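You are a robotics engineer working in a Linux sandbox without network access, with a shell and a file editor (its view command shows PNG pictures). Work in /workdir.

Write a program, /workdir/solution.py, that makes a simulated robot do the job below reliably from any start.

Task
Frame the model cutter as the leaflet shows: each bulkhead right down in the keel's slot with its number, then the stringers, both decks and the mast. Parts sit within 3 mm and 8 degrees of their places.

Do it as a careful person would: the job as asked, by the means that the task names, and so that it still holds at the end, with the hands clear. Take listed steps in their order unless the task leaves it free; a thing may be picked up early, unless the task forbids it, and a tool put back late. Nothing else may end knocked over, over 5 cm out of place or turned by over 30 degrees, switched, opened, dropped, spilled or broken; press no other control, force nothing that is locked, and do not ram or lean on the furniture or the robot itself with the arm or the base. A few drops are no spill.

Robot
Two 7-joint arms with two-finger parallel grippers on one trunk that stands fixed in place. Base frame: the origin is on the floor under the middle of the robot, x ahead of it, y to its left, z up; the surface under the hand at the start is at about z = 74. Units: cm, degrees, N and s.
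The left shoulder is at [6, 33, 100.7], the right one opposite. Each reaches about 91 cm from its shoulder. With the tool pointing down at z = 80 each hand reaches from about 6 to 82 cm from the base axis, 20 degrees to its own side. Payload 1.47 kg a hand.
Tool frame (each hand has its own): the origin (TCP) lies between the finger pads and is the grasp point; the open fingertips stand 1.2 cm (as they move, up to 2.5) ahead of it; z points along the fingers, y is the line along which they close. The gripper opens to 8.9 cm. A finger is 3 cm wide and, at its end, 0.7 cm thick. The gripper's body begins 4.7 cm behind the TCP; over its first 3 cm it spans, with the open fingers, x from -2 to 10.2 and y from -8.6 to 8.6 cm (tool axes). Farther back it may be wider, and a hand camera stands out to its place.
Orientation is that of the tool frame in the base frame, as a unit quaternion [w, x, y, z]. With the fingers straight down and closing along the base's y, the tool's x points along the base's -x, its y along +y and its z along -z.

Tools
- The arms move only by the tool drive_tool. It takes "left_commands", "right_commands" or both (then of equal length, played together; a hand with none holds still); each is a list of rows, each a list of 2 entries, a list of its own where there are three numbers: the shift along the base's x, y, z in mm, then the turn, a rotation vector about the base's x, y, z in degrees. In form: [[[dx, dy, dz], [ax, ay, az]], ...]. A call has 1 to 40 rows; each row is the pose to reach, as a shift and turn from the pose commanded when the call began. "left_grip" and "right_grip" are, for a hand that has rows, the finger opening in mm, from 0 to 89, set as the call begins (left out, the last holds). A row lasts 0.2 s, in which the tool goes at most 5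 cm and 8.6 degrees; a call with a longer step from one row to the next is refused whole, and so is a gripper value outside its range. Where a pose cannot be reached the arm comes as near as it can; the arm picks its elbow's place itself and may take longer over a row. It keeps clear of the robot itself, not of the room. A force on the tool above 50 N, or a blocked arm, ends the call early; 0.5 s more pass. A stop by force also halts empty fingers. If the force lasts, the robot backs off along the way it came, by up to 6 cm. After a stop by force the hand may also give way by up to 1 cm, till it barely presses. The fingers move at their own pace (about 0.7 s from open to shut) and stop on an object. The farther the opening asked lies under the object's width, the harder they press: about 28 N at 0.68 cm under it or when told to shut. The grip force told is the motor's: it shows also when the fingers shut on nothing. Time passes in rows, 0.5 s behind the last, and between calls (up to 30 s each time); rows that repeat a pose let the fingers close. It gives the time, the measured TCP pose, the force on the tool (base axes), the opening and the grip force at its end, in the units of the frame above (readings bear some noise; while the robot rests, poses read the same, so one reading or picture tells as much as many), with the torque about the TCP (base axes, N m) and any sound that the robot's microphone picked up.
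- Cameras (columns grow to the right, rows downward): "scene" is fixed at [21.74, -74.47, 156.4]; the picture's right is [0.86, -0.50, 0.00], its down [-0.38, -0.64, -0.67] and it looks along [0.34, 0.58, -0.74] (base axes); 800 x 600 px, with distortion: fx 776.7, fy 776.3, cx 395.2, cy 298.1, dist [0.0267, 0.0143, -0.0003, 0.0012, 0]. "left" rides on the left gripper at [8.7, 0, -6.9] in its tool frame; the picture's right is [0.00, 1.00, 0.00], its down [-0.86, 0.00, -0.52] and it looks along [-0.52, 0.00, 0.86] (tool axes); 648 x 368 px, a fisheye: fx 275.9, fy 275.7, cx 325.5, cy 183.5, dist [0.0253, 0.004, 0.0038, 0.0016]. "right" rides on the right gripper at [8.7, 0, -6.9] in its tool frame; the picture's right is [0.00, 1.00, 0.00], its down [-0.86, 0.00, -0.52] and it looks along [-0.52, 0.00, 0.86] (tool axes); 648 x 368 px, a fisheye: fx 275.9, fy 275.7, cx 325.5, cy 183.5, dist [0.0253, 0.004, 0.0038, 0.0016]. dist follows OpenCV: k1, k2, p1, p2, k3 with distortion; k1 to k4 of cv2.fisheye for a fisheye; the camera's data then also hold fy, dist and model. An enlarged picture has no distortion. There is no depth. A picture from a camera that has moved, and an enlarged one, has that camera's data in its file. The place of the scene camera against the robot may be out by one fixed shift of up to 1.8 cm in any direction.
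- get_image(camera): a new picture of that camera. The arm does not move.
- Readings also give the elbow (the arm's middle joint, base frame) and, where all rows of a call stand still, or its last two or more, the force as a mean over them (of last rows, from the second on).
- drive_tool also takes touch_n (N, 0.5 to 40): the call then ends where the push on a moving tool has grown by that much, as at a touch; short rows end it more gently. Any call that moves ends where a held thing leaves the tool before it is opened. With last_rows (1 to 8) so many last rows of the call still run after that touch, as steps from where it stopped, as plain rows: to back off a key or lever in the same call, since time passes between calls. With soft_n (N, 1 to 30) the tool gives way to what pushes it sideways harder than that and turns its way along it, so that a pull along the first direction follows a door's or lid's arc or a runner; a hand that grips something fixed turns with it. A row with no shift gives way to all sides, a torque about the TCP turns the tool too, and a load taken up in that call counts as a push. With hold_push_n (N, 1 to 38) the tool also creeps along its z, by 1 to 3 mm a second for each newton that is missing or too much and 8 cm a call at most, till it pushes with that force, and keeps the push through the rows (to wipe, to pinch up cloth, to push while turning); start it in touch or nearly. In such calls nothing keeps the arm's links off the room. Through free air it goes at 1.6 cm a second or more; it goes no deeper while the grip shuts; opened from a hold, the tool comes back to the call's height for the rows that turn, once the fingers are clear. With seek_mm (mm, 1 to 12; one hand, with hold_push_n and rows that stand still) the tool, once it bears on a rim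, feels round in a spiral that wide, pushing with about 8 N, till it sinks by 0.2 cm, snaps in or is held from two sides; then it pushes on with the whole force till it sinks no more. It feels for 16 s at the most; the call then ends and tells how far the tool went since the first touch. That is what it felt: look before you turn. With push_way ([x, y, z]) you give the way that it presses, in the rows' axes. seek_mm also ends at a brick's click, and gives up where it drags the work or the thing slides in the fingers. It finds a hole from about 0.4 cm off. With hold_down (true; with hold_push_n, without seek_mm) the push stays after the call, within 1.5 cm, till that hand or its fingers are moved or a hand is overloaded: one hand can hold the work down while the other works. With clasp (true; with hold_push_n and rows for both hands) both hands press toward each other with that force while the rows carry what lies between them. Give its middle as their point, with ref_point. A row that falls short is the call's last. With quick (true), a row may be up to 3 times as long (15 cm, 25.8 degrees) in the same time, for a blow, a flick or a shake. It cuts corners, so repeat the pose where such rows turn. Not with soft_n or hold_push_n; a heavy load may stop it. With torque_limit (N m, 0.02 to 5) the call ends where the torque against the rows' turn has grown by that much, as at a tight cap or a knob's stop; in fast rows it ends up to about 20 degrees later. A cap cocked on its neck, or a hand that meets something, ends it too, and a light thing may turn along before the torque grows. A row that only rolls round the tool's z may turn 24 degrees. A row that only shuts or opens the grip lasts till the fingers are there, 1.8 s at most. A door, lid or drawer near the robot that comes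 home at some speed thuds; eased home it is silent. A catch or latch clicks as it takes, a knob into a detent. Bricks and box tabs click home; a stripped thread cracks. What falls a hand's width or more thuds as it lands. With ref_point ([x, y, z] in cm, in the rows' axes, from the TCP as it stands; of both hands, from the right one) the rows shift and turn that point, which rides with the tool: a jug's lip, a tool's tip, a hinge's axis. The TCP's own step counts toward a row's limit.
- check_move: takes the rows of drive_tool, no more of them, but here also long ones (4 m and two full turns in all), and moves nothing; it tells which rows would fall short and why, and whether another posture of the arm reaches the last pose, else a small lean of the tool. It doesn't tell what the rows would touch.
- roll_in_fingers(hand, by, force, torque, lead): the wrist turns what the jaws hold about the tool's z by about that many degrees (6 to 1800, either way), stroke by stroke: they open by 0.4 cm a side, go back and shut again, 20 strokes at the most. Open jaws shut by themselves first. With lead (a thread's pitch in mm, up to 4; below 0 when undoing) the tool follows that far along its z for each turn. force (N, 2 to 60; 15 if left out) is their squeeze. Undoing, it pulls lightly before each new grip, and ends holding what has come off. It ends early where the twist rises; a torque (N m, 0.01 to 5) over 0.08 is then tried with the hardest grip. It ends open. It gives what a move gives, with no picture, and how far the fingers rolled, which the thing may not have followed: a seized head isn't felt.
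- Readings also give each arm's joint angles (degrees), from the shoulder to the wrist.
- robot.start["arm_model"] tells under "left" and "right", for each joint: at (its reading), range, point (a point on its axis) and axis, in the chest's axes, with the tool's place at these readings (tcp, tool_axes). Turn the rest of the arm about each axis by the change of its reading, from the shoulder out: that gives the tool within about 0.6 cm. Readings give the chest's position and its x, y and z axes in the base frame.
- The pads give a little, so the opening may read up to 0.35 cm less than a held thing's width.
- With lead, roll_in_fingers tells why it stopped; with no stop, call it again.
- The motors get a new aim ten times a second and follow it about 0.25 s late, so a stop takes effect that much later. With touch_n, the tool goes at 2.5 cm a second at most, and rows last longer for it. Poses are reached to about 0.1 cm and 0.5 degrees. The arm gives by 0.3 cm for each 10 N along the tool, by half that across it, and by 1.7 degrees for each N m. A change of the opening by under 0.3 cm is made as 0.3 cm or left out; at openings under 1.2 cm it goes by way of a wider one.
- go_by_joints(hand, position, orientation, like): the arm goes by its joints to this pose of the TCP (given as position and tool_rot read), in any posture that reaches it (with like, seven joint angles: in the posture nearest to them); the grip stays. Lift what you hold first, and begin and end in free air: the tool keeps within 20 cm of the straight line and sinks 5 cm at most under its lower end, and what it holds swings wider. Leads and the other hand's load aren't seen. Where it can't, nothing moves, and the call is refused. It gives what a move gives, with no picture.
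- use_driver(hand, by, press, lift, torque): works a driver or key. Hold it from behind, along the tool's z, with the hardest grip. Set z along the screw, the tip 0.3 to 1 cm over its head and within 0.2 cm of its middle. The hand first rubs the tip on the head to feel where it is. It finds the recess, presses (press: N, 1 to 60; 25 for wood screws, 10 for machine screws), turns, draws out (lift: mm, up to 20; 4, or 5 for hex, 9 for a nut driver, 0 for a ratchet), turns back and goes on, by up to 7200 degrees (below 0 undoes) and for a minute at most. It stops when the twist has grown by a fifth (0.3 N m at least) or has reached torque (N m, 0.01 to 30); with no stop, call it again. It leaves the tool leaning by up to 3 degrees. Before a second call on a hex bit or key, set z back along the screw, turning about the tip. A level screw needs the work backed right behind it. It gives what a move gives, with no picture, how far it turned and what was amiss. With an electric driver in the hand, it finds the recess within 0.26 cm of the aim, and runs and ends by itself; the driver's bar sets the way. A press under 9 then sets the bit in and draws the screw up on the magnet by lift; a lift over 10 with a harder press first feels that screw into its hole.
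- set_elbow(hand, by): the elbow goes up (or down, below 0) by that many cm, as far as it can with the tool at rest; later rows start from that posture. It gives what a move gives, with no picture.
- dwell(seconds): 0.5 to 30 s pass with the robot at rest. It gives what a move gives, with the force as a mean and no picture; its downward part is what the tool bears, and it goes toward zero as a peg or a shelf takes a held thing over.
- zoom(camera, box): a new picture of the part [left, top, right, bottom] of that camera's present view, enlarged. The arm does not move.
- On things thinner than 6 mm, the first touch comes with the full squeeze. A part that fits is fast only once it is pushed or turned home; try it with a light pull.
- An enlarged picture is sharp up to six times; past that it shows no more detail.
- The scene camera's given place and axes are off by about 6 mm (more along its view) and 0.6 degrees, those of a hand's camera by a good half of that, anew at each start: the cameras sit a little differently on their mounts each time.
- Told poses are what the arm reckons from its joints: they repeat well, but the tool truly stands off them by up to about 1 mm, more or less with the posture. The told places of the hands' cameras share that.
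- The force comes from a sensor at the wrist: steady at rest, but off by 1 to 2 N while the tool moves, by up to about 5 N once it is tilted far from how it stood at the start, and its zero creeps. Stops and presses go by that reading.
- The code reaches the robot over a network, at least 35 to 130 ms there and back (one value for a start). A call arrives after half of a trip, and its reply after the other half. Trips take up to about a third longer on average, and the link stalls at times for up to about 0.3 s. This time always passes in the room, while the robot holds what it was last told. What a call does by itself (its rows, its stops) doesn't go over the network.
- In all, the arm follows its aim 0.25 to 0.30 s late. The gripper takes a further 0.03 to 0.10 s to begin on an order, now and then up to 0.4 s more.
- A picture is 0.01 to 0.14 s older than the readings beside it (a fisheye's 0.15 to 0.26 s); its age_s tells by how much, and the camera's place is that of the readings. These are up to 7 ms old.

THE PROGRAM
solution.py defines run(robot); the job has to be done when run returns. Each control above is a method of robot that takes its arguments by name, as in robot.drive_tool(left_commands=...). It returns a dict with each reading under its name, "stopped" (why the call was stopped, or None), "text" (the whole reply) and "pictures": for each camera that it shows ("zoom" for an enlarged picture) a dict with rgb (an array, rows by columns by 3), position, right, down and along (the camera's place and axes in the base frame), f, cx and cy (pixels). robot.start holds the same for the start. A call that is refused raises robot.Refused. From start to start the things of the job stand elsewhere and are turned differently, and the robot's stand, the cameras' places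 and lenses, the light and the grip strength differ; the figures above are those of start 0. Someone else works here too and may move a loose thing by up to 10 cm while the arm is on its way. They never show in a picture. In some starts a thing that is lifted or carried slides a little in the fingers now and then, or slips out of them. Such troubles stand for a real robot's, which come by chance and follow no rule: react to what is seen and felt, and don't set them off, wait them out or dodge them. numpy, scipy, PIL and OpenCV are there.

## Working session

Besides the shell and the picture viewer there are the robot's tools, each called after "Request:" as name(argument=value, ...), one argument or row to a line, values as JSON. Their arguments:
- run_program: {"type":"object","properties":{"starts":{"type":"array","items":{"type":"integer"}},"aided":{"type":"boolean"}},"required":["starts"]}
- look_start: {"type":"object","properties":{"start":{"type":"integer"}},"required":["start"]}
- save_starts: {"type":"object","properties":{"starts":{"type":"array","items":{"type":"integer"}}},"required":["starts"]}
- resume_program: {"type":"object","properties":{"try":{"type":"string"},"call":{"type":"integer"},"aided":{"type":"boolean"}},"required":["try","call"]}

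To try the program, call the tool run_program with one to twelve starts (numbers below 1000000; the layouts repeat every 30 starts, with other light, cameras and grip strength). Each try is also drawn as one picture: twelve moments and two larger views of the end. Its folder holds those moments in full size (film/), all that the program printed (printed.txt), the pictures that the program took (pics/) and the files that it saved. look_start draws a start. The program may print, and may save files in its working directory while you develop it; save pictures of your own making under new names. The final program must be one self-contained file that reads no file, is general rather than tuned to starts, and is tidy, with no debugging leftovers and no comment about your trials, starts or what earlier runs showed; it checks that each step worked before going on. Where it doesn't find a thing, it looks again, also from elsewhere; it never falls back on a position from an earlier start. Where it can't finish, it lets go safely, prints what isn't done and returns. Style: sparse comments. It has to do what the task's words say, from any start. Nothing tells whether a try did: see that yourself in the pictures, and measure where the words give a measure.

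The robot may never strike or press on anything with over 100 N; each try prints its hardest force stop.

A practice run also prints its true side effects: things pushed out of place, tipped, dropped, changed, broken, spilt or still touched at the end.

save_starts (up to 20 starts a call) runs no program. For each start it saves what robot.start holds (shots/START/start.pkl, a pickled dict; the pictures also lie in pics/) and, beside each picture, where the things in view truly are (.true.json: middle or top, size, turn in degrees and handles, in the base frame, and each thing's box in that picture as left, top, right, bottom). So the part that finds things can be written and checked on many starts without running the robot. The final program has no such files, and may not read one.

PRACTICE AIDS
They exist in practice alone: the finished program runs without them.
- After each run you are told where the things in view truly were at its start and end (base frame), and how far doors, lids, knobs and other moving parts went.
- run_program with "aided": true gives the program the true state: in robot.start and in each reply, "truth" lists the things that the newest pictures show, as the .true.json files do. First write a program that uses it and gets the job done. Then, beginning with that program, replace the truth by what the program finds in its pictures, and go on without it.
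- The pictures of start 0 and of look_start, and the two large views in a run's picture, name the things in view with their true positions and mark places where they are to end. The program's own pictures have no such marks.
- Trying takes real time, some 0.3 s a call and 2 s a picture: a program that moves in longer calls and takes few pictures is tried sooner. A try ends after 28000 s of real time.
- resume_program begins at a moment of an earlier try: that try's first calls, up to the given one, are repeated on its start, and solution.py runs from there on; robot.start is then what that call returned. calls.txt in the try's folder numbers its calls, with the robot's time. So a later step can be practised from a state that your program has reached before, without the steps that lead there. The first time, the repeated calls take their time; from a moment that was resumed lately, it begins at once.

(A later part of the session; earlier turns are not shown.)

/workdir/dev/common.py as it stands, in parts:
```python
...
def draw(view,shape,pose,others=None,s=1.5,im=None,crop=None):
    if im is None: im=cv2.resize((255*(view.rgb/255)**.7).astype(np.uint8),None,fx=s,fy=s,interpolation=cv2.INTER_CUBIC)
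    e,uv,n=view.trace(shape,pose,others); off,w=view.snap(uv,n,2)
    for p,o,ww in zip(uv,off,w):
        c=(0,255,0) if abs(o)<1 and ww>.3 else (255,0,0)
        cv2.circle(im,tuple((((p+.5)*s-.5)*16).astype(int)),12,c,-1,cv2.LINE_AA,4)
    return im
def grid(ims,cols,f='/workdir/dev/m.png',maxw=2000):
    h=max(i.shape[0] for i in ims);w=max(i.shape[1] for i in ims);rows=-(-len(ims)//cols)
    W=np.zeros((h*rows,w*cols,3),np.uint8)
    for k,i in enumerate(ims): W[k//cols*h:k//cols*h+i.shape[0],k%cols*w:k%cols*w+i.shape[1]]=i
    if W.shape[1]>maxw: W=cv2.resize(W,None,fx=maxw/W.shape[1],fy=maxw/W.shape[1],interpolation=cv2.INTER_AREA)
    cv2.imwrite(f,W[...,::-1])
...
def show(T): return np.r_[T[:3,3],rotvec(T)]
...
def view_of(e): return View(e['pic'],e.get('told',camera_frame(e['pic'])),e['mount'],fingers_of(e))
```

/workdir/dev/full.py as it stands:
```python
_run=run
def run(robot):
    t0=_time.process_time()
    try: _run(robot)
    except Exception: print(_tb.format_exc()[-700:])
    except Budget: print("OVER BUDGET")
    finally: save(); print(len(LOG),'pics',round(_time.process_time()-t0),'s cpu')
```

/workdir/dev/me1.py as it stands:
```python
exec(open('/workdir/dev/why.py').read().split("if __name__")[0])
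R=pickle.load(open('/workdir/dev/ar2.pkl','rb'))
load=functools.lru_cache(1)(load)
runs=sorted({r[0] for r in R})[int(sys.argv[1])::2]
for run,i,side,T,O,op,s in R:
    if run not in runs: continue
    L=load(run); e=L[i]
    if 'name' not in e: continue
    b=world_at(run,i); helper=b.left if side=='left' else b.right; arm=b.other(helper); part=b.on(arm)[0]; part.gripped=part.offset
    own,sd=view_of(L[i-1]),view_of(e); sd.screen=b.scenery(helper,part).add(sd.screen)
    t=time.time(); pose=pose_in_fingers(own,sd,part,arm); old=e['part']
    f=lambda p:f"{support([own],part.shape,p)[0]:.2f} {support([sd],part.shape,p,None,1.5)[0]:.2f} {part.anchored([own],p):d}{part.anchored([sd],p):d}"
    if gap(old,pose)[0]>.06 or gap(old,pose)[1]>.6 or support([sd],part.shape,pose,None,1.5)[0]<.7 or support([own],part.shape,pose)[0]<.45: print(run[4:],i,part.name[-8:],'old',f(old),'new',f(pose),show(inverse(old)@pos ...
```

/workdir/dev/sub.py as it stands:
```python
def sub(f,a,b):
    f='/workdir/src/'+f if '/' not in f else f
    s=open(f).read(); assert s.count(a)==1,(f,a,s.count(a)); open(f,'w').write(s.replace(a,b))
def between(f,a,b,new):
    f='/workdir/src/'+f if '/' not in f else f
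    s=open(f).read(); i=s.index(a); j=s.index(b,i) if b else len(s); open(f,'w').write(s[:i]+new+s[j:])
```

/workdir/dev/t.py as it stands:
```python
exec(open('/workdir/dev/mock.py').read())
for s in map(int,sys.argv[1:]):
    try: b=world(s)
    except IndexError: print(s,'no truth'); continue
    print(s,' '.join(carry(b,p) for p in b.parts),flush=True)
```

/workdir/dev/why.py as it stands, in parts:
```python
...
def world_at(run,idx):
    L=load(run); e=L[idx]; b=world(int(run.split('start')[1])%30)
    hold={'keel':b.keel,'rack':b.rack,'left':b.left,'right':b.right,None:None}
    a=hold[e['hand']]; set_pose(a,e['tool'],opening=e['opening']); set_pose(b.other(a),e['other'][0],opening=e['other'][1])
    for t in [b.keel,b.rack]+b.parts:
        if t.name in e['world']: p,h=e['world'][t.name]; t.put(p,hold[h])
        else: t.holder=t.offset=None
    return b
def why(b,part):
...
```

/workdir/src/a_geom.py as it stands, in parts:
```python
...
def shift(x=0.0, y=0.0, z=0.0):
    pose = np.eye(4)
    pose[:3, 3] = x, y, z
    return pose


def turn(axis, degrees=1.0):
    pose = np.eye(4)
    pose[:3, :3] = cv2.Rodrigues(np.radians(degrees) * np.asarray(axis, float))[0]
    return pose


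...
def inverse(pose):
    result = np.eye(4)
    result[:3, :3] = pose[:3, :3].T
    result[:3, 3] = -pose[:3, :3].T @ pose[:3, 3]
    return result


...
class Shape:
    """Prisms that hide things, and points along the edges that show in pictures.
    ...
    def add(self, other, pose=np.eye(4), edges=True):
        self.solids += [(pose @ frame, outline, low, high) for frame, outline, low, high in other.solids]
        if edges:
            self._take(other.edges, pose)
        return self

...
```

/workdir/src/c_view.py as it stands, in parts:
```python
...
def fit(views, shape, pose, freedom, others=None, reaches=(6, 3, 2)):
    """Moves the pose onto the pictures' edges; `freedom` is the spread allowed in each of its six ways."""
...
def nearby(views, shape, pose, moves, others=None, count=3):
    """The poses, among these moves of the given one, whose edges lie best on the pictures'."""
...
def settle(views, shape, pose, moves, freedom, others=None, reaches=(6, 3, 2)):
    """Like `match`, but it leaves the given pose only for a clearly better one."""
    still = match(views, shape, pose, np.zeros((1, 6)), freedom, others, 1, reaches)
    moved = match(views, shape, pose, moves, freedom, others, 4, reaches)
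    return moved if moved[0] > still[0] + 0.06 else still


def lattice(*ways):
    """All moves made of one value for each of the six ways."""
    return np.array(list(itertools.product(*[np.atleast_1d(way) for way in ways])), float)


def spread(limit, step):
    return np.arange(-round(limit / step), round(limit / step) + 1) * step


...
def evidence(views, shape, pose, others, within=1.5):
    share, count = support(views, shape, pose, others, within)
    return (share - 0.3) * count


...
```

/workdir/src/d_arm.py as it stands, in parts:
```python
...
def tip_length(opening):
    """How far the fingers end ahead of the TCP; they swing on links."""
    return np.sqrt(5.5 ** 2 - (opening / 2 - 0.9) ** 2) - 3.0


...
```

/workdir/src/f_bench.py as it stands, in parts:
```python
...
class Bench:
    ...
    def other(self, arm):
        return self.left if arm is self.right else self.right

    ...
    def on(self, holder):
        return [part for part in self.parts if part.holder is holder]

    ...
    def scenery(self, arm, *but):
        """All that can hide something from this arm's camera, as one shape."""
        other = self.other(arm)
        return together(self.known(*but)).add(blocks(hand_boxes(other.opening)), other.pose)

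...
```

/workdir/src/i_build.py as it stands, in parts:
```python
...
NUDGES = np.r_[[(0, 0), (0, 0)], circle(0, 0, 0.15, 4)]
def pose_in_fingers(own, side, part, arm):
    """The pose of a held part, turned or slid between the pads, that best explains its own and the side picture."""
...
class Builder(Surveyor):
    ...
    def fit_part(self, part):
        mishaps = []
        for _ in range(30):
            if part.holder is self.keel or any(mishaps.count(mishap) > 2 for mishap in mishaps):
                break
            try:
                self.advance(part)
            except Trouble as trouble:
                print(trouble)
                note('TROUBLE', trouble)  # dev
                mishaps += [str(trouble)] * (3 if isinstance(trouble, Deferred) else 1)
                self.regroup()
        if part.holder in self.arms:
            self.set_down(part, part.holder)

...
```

```bash
cd /workdir && pkill -f me1.py; cat > dev/p5.py <<'EOF'
exec(open('/workdir/dev/sub.py').read())
between('i_build.py','def pose_in_fingers','class Builder','''def pose_in_fingers(own, side, part, arm):
    """The pose of a held part, turned or slid between the pads, that best explains its own and the side picture."""
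    pads = arm.pose @ shift(z=tip_length(arm.opening) - 1)
    offset = inverse(pads) @ arm.pose @ part.gripped
    held, guesses = Shape().add(part.shape, offset), []

    def agreement(pose, within=1.5):
        return np.prod([15 + max(evidence([view], held, pose, None, within), 0) for view in (own, side)])

    starts = [pads @ turn(Y, angle) for angle in sorted(spread(48, 3), key=abs)]
    for pose in starts + [pads @ shift(*x * offset[:3, 0]) for x in spread(12, 1.5) if part.ends]:
        moves = lattice(spread(1.2, 0.15), 0, spread(1.8, 0.15), 0, 0, 0) + np.r_[-pose[2, :3] * (1, 0, 1), 0, 0, 0]
        guesses.append(fit([side], held, nearby([side], held, pose, moves, count=1)[0], (0.3, 0.05, 0.3, 1, 3, 1)))
    guesses = (sorted(guesses, key=lambda pose: -evidence([side], held, pose, None))[:4]
               + sorted(guesses, key=lambda pose: -agreement(pose, 4))[:3])
    pose = max((fit([own, side], held, guess, (0.3, 0.1, 0.3, 1, 2, 1)) for guess in guesses), key=agreement)
    if part.ends:
        pose = max((pose @ shift(*x * offset[:3, 0]) for x in sorted(spread(2, 0.08), key=abs)), key=agreement)
    return pose @ offset


''')
EOF
python3 dev/p5.py
(timeout 570 python3 dev/me1.py 0 > dev/o0.txt 2>&1 &) ; timeout 570 python3 dev/me1.py 1 > dev/o1.txt 2>&1; sleep 5; cat dev/o0.txt dev/o1.txt | sed 's/  */ /g'| cut -c1-150; pgrep -f me1.py
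```

```text
start47 63 stringer old 0.73 0.70 11 new 0.73 0.70 11 [-0. -0. 0. 0. -0. 0.] 3s
start31 103 mast old 0.74 0.99 11 new 0.79 0.99 11 [ 0.01 -0. -0.11 0.01 -0.13 0. ] 2s
start58 65 lkhead 7 old 0.40 0.47 11 new 0.40 0.47 11 [ 0. 0. -0. -0. 0. 0.] 3s
start58 67 lkhead 7 old 0.40 0.53 11 new 0.40 0.53 11 [-0. -0. 0. 0. 0. 0.] 3s
start38 68 stringer old 0.11 0.48 01 new 0.57 0.94 11 [-10.02 -0.05 2.62 -0.4 8.52 0.26] 4s
start38 70 stringer old 0.13 0.57 00 new 0.59 0.77 11 [-10.41 -0.1 1.42 -0.07 1.65 0.46] 4s
start38 120 mast old 0.74 0.95 11 new 0.67 0.91 11 [ 0.03 -0.01 -0.1 -0.15 -0.32 0. ] 2s
start57 77 lkhead 8 old 0.69 0.60 11 new 0.52 0.60 11 [-0. -0.02 -0.01 0.02 -0.03 -0.15] 3s
start61 107 aft deck old 0.74 0.82 11 new 0.57 0.46 11 [ 0.08 -0.02 -0.12 -0.45 0.88 -0.25] 3s
start61 111 aft deck old 0.75 0.77 11 new 0.31 0.58 11 [ 0. 0.01 -0.26 0.11 -5.02 0.18] 3s
start61 115 aft deck old 0.75 0.76 11 new 0.31 0.58 11 [-0.02 0.02 -0.21 0.31 -4.59 0.44] 2s
start61 119 aft deck old 0.72 0.86 11 new 0.23 0.74 11 [ 0.01 0.03 -0.14 0.81 -2.12 0.01] 2s
start61 123 aft deck old 0.17 0.80 11 new 0.59 0.47 11 [ 0.01 -0.01 0.1 -1.49 2.69 0.48] 2s
start61 134 aft deck old 0.20 0.82 11 new 0.73 0.75 11 [-0.06 0.05 0.28 -0.34 1.58 0.74] 2s
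start61 138 aft deck old 0.78 0.45 11 new 0.78 0.45 11 [-0. 0. 0. 0. 0. 0.] 2s
start61 152 aft deck old 0.78 0.83 11 new 0.28 0.72 11 [ 0.01 0.04 -0.13 0.77 -2.01 0.13] 3s
start61 163 aft deck old 0.76 0.74 11 new 0.24 0.69 11 [ 0.01 0.03 -0.24 -0.24 -4.53 0.11] 2s
start61 173 aft deck old 0.74 0.70 11 new 0.28 0.67 11 [ 0.02 0. -0.15 0.33 -1.82 0.01] 2s
start61 177 aft deck old 0.68 0.65 11 new 0.58 0.51 11 [ 0.05 -0.01 -0.08 -0.19 0.5 -0.06] 2s
start61 181 aft deck old 0.71 0.78 11 new 0.32 0.44 11 [-0.4 -0.02 -1.36 -0.31 23.32 -0.17] 2s
start61 189 aft deck old 0.75 0.73 11 new 0.64 0.64 11 [ 0.03 -0.02 0.01 -0.13 -0.77 -0.34] 2s
start61 193 aft deck old 0.80 0.80 11 new 0.67 0.60 11 [ 0.02 0.01 -0.05 0.28 0.67 0.3 ] 2s
start67 51 lkhead 6 old 0.41 0.91 11 new 0.41 0.91 11 [ 0. -0. 0. 0. 0. -0.] 3s
11635
11637
```

```bash
cd /workdir && pkill -f me1.py; grep "^\[10[4-9] \|^\[11[01] " runs/031_start61/notes.txt | cut -c1-170; cat > dev/me3.py <<'EOF'
exec(open('/workdir/dev/why.py').read().split("if __name__")[0])
L=load('031_start61'); ims=[]; load=lambda r:L
for i in (107,152):
    run='031_start61'; e=L[i]
    b=world_at(run,i); helper=b.left if e['hand']=='left' else b.right; arm=b.other(helper); part=b.on(arm)[0]; part.gripped=part.offset
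    own,sd=view_of(L[i-1]),view_of(e); sd.screen=b.scenery(helper,part).add(sd.screen)
    pose=pose_in_fingers(own,sd,part,arm)
    print(show(inverse(e['part'])@part.pose),show(inverse(e['part'])@pose))
    ims+=[draw(v,part.shape,T,s=1) for T in (e['part'],pose) for v in (own,sd)]
grid(ims,4)
EOF
python3 dev/me3.py | sed 's/np.float..//g'
```

```text
[104 1015] held aft deck 0.81 [-0.04 0 0.03 -0.09 -0.38 -0.08]
[104 1015]   keel 0.97 [0.02 -0.02 0.01 0 -0.01 0] 326
[105 1019] held aft deck 0.88 [-0.04 0 0.04 -0.11 -0.4 -0.07]
[105 1019]   keel 0.98 [0.04 0.04 -0 0.01 -0.01 0.01] 107
[105 1023]   push [0 0] 0.00 [-0.02 0.14 1.2 0.36 0.08 -0.01] [0.5 0.5 2.4] True
[105 1033] short None [0.57 0.88 -0.51 -0.1 0.15 -0.18] [59 32 2.3 72 -26.9 54.5 -110.7]
[107 1033] measure aft deck 0.97 0.92 [0.14 0.09 0.03 0.03 -0.02 0.15] (0.74 282) (0.71 206) [0 -0 -0.01 -0.48 0.01 -0.28]
[108 1044] held aft deck 0.82 [-0.05 0.01 0.04 0.05 -0.24 -0.05]
[108 1044]   keel 0.98 [0.02 0.02 0 0.01 -0.01 -0.01] 327
[109 1048] held aft deck 0.89 [-0.05 0 0.05 0.06 -0.24 -0.02]
[109 1048]   keel 0.97 [0.04 -0 0.01 -0.01 -0.01 -0.03] 107
[109 1051]   push [0 0] 0.00 [-0.07 0.24 1.2 0.67 0.08 0.44] [-0.5 0.2 2.3] True
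[109 1061] short None [0.57 0.89 -0.5 0.08 -0.2 -0.04] [58.9 32.1 2.4 71.9 -27.2 54.2 -110.6]
[111 1061] measure aft deck 0.96 0.95 [0.06 0.06 0.01 0.03 -0.01 0.14] (0.75 282) (0.69 206) [-0.01 0 0.01 -0.04 -0.01 0.06]
[ 0.069 -0.004 -0.037 -0.362 -0.408 -0.214] [ 0.075 -0.023 -0.122 -0.445  0.882 -0.246]
[ 0.055  0.011 -0.026 -0.08  -0.226  0.119] [ 0.009  0.036 -0.134  0.771 -2.012  0.129]
```

View /workdir/dev/m.png

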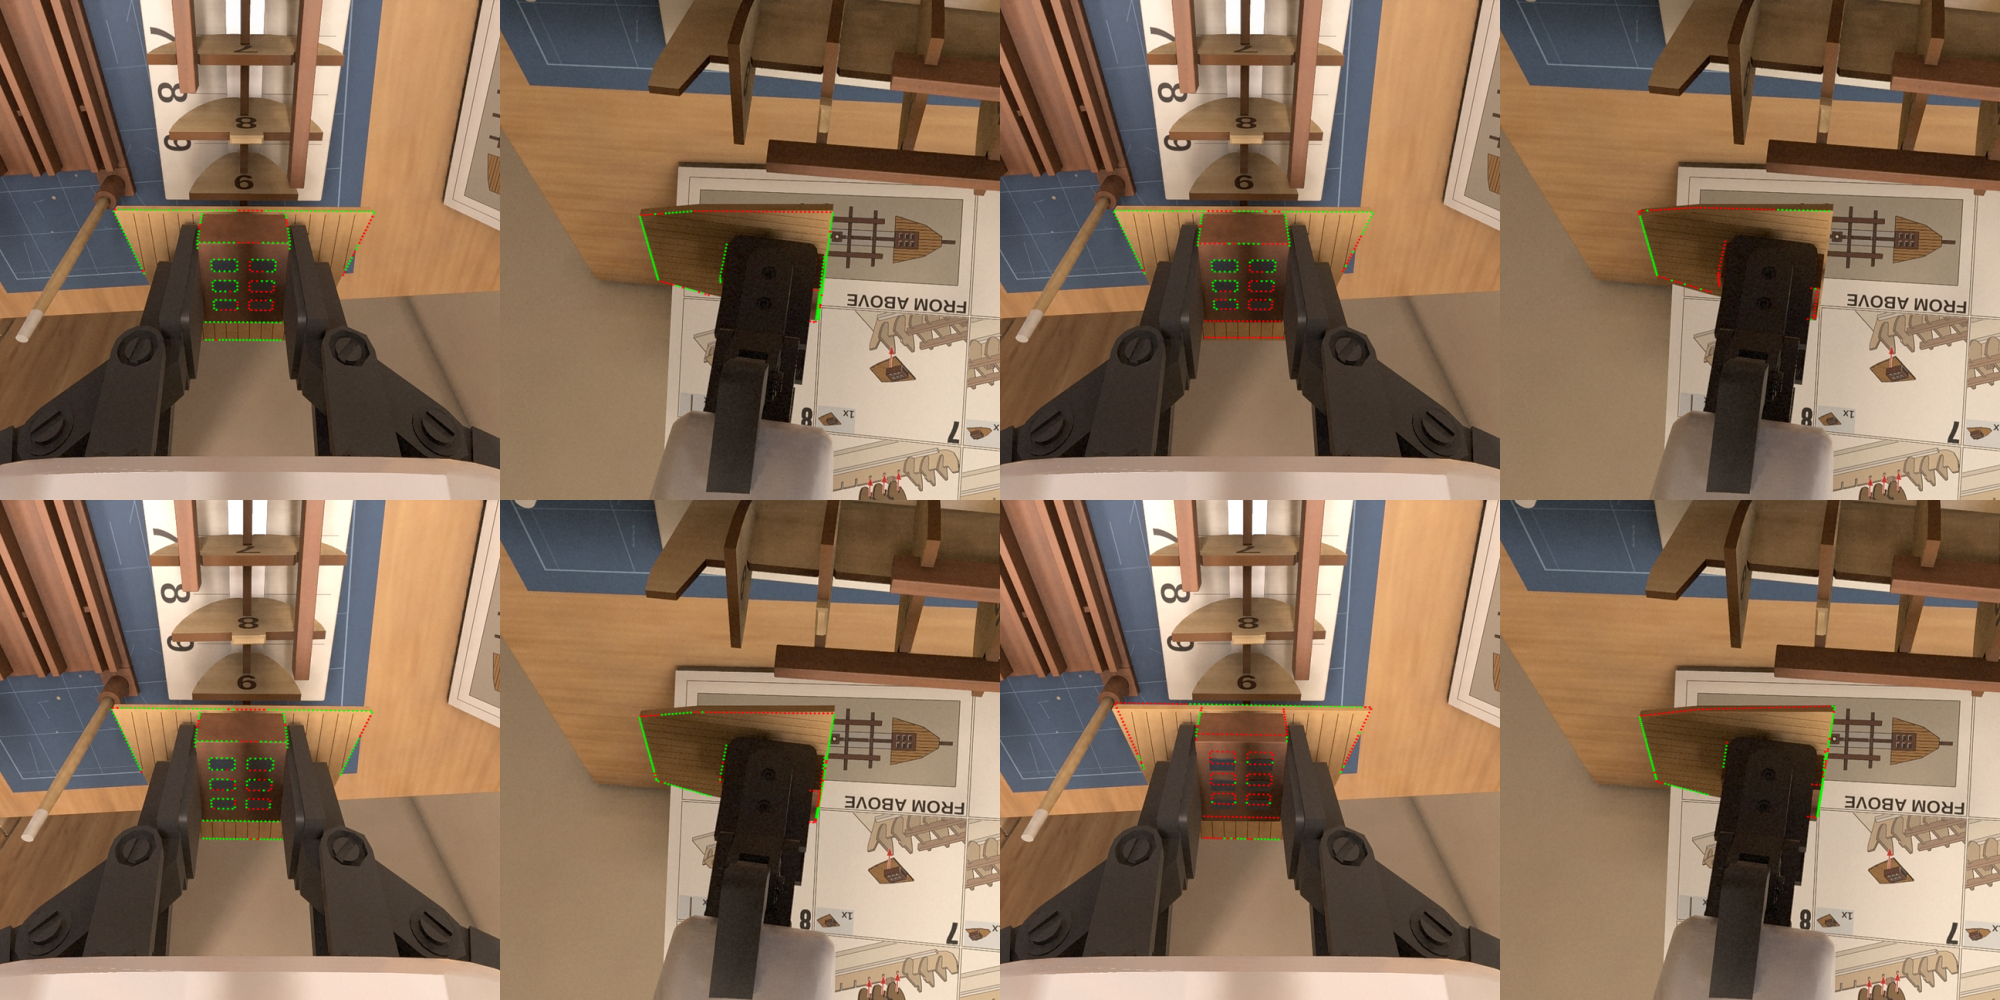

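```bash
cd /workdir && cat > dev/p6.py <<'EOF'
exec(open('/workdir/dev/sub.py').read())
sub('i_build.py','''    pose = max((fit([own, side], held, guess, (0.3, 0.1, 0.3, 1, 2, 1)) for guess in guesses), key=agreement)
''','''    freedom, moves = (0.3, 0.1, 0.3, 1, 2, 1), lattice(spread(0.24, 0.06), 0, spread(0.42, 0.06), 0, spread(6, 1.2), 0)
    pose = max((fit([own, side], held, guess, freedom) for guess in guesses + [pads]), key=agreement)
    pose = settle([own, side], held, pose, moves, freedom)[1]
''')
EOF
python3 dev/p6.py
sed -i "s/^runs=sorted.*/runs=sorted({r[0] for r in R})[::-1][int(sys.argv[1])::2]/" dev/me1.py
(timeout 1100 python3 dev/me1.py 0 > dev/o0.txt 2>&1 &) ; (timeout 1100 python3 dev/me1.py 1 > dev/o1.txt 2>&1 &); sleep 560; cat dev/o0.txt dev/o1.txt | sed 's/  */ /g'| cut -c1-150; pgrep -f me1.py
```

```text
start31 103 mast old 0.74 0.99 11 new 0.78 0.94 11 [ 0.01 -0. -0.12 0.02 -0.1 0. ] 2s
start58 65 lkhead 7 old 0.40 0.47 11 new 0.79 0.88 11 [-0.02 0.01 -0.22 0.29 -4.31 -0.15] 3s
start58 67 lkhead 7 old 0.40 0.53 11 new 0.37 0.83 11 [-0.06 -0.05 -0.12 1.29 -3.5 0.62] 3s
start38 68 stringer old 0.11 0.48 01 new 0.57 0.93 11 [-10.02 -0.05 2.62 -0.46 8.53 0.26] 4s
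start38 70 stringer old 0.13 0.57 00 new 0.60 0.78 11 [-10.41 -0.1 1.42 -0.01 1.62 0.44] 3s
start38 120 mast old 0.74 0.95 11 new 0.76 0.85 11 [ 0.03 -0.01 -0.24 -0.15 -0.32 -0. ] 2s
start38 128 mast old 0.75 0.82 11 new 0.70 0.96 11 [-0.02 0.02 0.19 0.14 0.19 -0. ] 2s
start82 78 stringer old 0.18 0.39 01 new 0.66 0.96 11 [ 5.88 -0.03 2.75 1.07 -5.42 0.15] 3s
start82 80 stringer old 0.44 0.56 01 new 0.68 0.85 11 [ 7.15 0. -0.03 0.15 0.37 -0.07] 3s
start82 85 stringer old 0.61 0.58 01 new 0.78 0.84 11 [ 7.51 0.01 -0.04 -0.42 0.5 0.12] 3s
start82 89 stringer old 0.59 0.63 01 new 0.78 0.88 11 [ 7.85 0. -0.03 -0.35 0.32 0.06] 4s
start82 93 stringer old 0.61 0.69 01 new 0.76 0.87 11 [ 6.4 0. -0.03 -0.37 0.18 0.1 ] 3s
start82 97 stringer old 0.58 0.55 00 new 0.99 0.69 11 [ 6.03 -0. 0.02 0.15 -0.04 -0.05] 3s
start82 102 stringer old 0.24 0.42 01 new 0.74 0.93 11 [ 5.47 -0.03 2.15 0.9 0.08 0.09] 3s
start82 104 stringer old 0.56 0.57 00 new 0.74 0.88 11 [ 5.22 -0. -0. 0.05 0.11 0.04] 3s
start82 109 stringer old 0.60 0.72 01 new 0.68 0.85 01 [ 4.41 0. -0. -0.39 -0.18 0.16] 3s
start82 114 stringer old 0.51 0.39 01 new 0.75 0.93 11 [3.8 0.01 0.8 1.02 9.14 0.17] 3s
start82 116 stringer old 0.64 0.62 00 new 0.70 0.89 11 [ 3.43 -0. -0. 0.1 0.04 0.03] 3s
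start82 120 stringer old 0.67 0.66 00 new 0.58 0.93 01 [ 2.7 0.01 0.01 0.32 0.04 -0.02] 4s
start82 125 stringer old 0.60 0.83 01 new 0.67 0.86 11 [ 2.92 -0.01 -0. -0.07 -0.25 0.23] 3s
start82 129 stringer old 0.56 0.84 01 new 0.64 0.86 11 [ 1.4 -0.01 -0.01 -0.2 -0.2 0.16] 3s
start43 101 mast old 0.69 0.97 11 new 0.75 0.95 11 [-0.01 -0.01 0.08 -0.14 0.12 -0.01] 2s
start57 77 lkhead 8 old 0.69 0.60 11 new 0.69 0.57 11 [ 0. -0.01 -0. -0.07 0.07 -0.31] 3s
start61 123 aft deck old 0.17 0.80 11 new 0.68 0.81 11 [-0.02 -0.02 0.16 -1.38 1.88 0.28] 3s
start61 134 aft deck old 0.20 0.82 11 new 0.78 0.74 11 [-0.02 0.06 0.23 0.17 1.52 1.05] 3s
start61 138 aft deck old 0.78 0.45 11 new 0.78 0.44 11 [ 0.01 0. -0. -0.03 -0.07 0.01] 3s
start67 51 lkhead 6 old 0.41 0.91 11 new 0.40 0.91 11 [-0. 0. 0. 0. 0. 0.01] 3s
11800
11804
```

```bash
cd /workdir && sleep 60; tail -n 3 dev/o0.txt dev/o1.txt | cut -c1-150; pkill -f me1.py; cat > dev/p7.py <<'EOF'
exec(open('/workdir/dev/sub.py').read())
sub('i_build.py','''        mishaps = []
        for _ in range(30):
            if part.holder is self.keel or any(mishaps.count(mishap) > 2 for mishap in mishaps):
''','''        mishaps, patience = [], part.blocked + len(NUDGES)
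        for _ in range(30):
            if part.holder is self.keel or part.blocked >= patience or any(mishaps.count(one) > 2 for one in mishaps):
''')
EOF
python3 dev/p7.py; (timeout 500 python3 dev/t.py $(seq 0 14) > dev/o0.txt 2>&1 &) ; timeout 500 python3 dev/t.py $(seq 15 29) > dev/o1.txt 2>&1; sleep 15; cat dev/o0.txt dev/o1.txt | awk '{printf "%s ", $1; for(i=11;i<=NF;i++) printf "%s ", $i; print ""}' | cut -c1-150; grep -c "FAIL\|NOVIEW" dev/o0.txt dev/o1.txt; grep -c "," dev/o0.txt dev/o1.txt
```

```text
==> dev/o0.txt <==
start82 125 stringer old 0.60 0.83 01 new 0.67 0.86 11 [ 2.92 -0.01 -0.   -0.07 -0.25  0.23] 3s
start82 129 stringer old 0.56 0.84 01 new 0.64 0.86 11 [ 1.4  -0.01 -0.01 -0.2  -0.2   0.16] 3s
start82 139 stringer old 0.56 0.78 01 new 0.68 0.81 11 [ 0.35 -0.   -0.   -0.16 -0.02  0.01] 4s

==> dev/o1.txt <==
start61 134 aft deck old 0.20 0.82 11 new 0.78 0.74 11 [-0.02  0.06  0.23  0.17  1.52  1.05] 3s
start61 138 aft deck old 0.78 0.45 11 new 0.78 0.44 11 [ 0.01  0.   -0.   -0.03 -0.07  0.01] 3s
start67 51 lkhead 6 old 0.41 0.91 11 new 0.40 0.91 11 [-0.    0.    0.    0.    0.    0.01] 3s
0 r0.6/0 r2.0/0 l0.0/0 r0.0/0 r0.0/0 
1 l2.6/0 r0.6/0 r0.0/0 r0.0/0 r0.0/0 
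2 l0.6/0 r0.6/0 l0.0/0 r0.0/0 r0.0/0 
3 r2.4/12 r0.6/0 r0.0/0 r0.0/0 r0.0/0 
4 l0.6/0 r1.2/0 r0.0/0 r0.0/0 r0.0/0 
5 l1.2/0 r2.6/0 l0.0/0 r0.0/0 r0.0/0 
6 r0.6/0 r0.6/0 l0.0/0 r0.0/0 r0.0/0 
7 r0.6/0 r0.6/0 r0.0/0 r0.0/0 r0.0/0 
8 r0.6/0 r0.6/0 l0.0/0 r0.0/0 r0.0/0 
9 l0.6/0 r0.6/0 l0.0/0 r0.0/0 r0.0/0 
10 r0.6/0 r0.6/0 l0.0/0 r0.0/0 r0.0/0 
11 r0.6/0 r2.6/0 r0.0/0 r0.0/0 r0.0/0 
12 r2.0/0 r0.6/0 l0.0/0 r0.0/0 r0.0/0 
13 l0.6/0 r0.6/0 r0.0/0 r0.0/0 r0.0/0 
14 l1.0/12 r2.6/0 l0.0/0 r0.0/0 r0.4/12 
15 l0.6/0 r1.2/0 r0.0/0 r0.0/0 r0.0/0 
16 l0.6/0 r0.6/0 r0.0/0 r0.9/12 r0.0/0 
17 l2.6/0 r0.6/0 l0.0/0 r0.0/0 r0.0/0 
18 r2.6/0 r0.6/0 l0.4/12 r0.0/0 r0.4/12 
19 l0.6/0 r1.2/0 l0.0/0 r0.0/0 r0.0/0 
20 l2.6/0 r0.6/0 l0.0/0 r0.0/0 r0.0/0 
21 r0.6/0 r0.6/0 l0.0/0 r0.4/12 r0.0/0 
22 l0.6/0,r0.6/90,m r1.2/0 r0.0/0 r0.0/0 r0.0/0 
23 r0.6/0 r0.6/0 l0.0/0 r0.0/0 r0.0/0 
24 l2.6/0 r0.6/0 l0.0/0 r0.0/0 r0.0/0 
25 l0.6/0 r0.6/0 l0.0/0 r0.0/0 r0.0/0 
26 r0.6/0 r0.6/0 l0.0/0 r0.4/12 r0.0/0 
27 l0.6/0 r0.6/0 l0.0/0 r0.0/0 r0.0/0 
28 l0.6/0 r1.2/0 l0.0/0 r0.0/0 r0.0/0 
29 r0.6/0 r0.6/0 r0.0/0 r0.0/0 r0.0/0 
dev/o0.txt:0
dev/o1.txt:0
dev/o0.txt:0
dev/o1.txt:1
```

```bash
cd /workdir && cp -r src old/src9 && cat src/*.py dev/rec.py dev/full.py > solution.py && python3 -c "import ast;ast.parse(open('solution.py').read())"
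```

```text
(no output)
```

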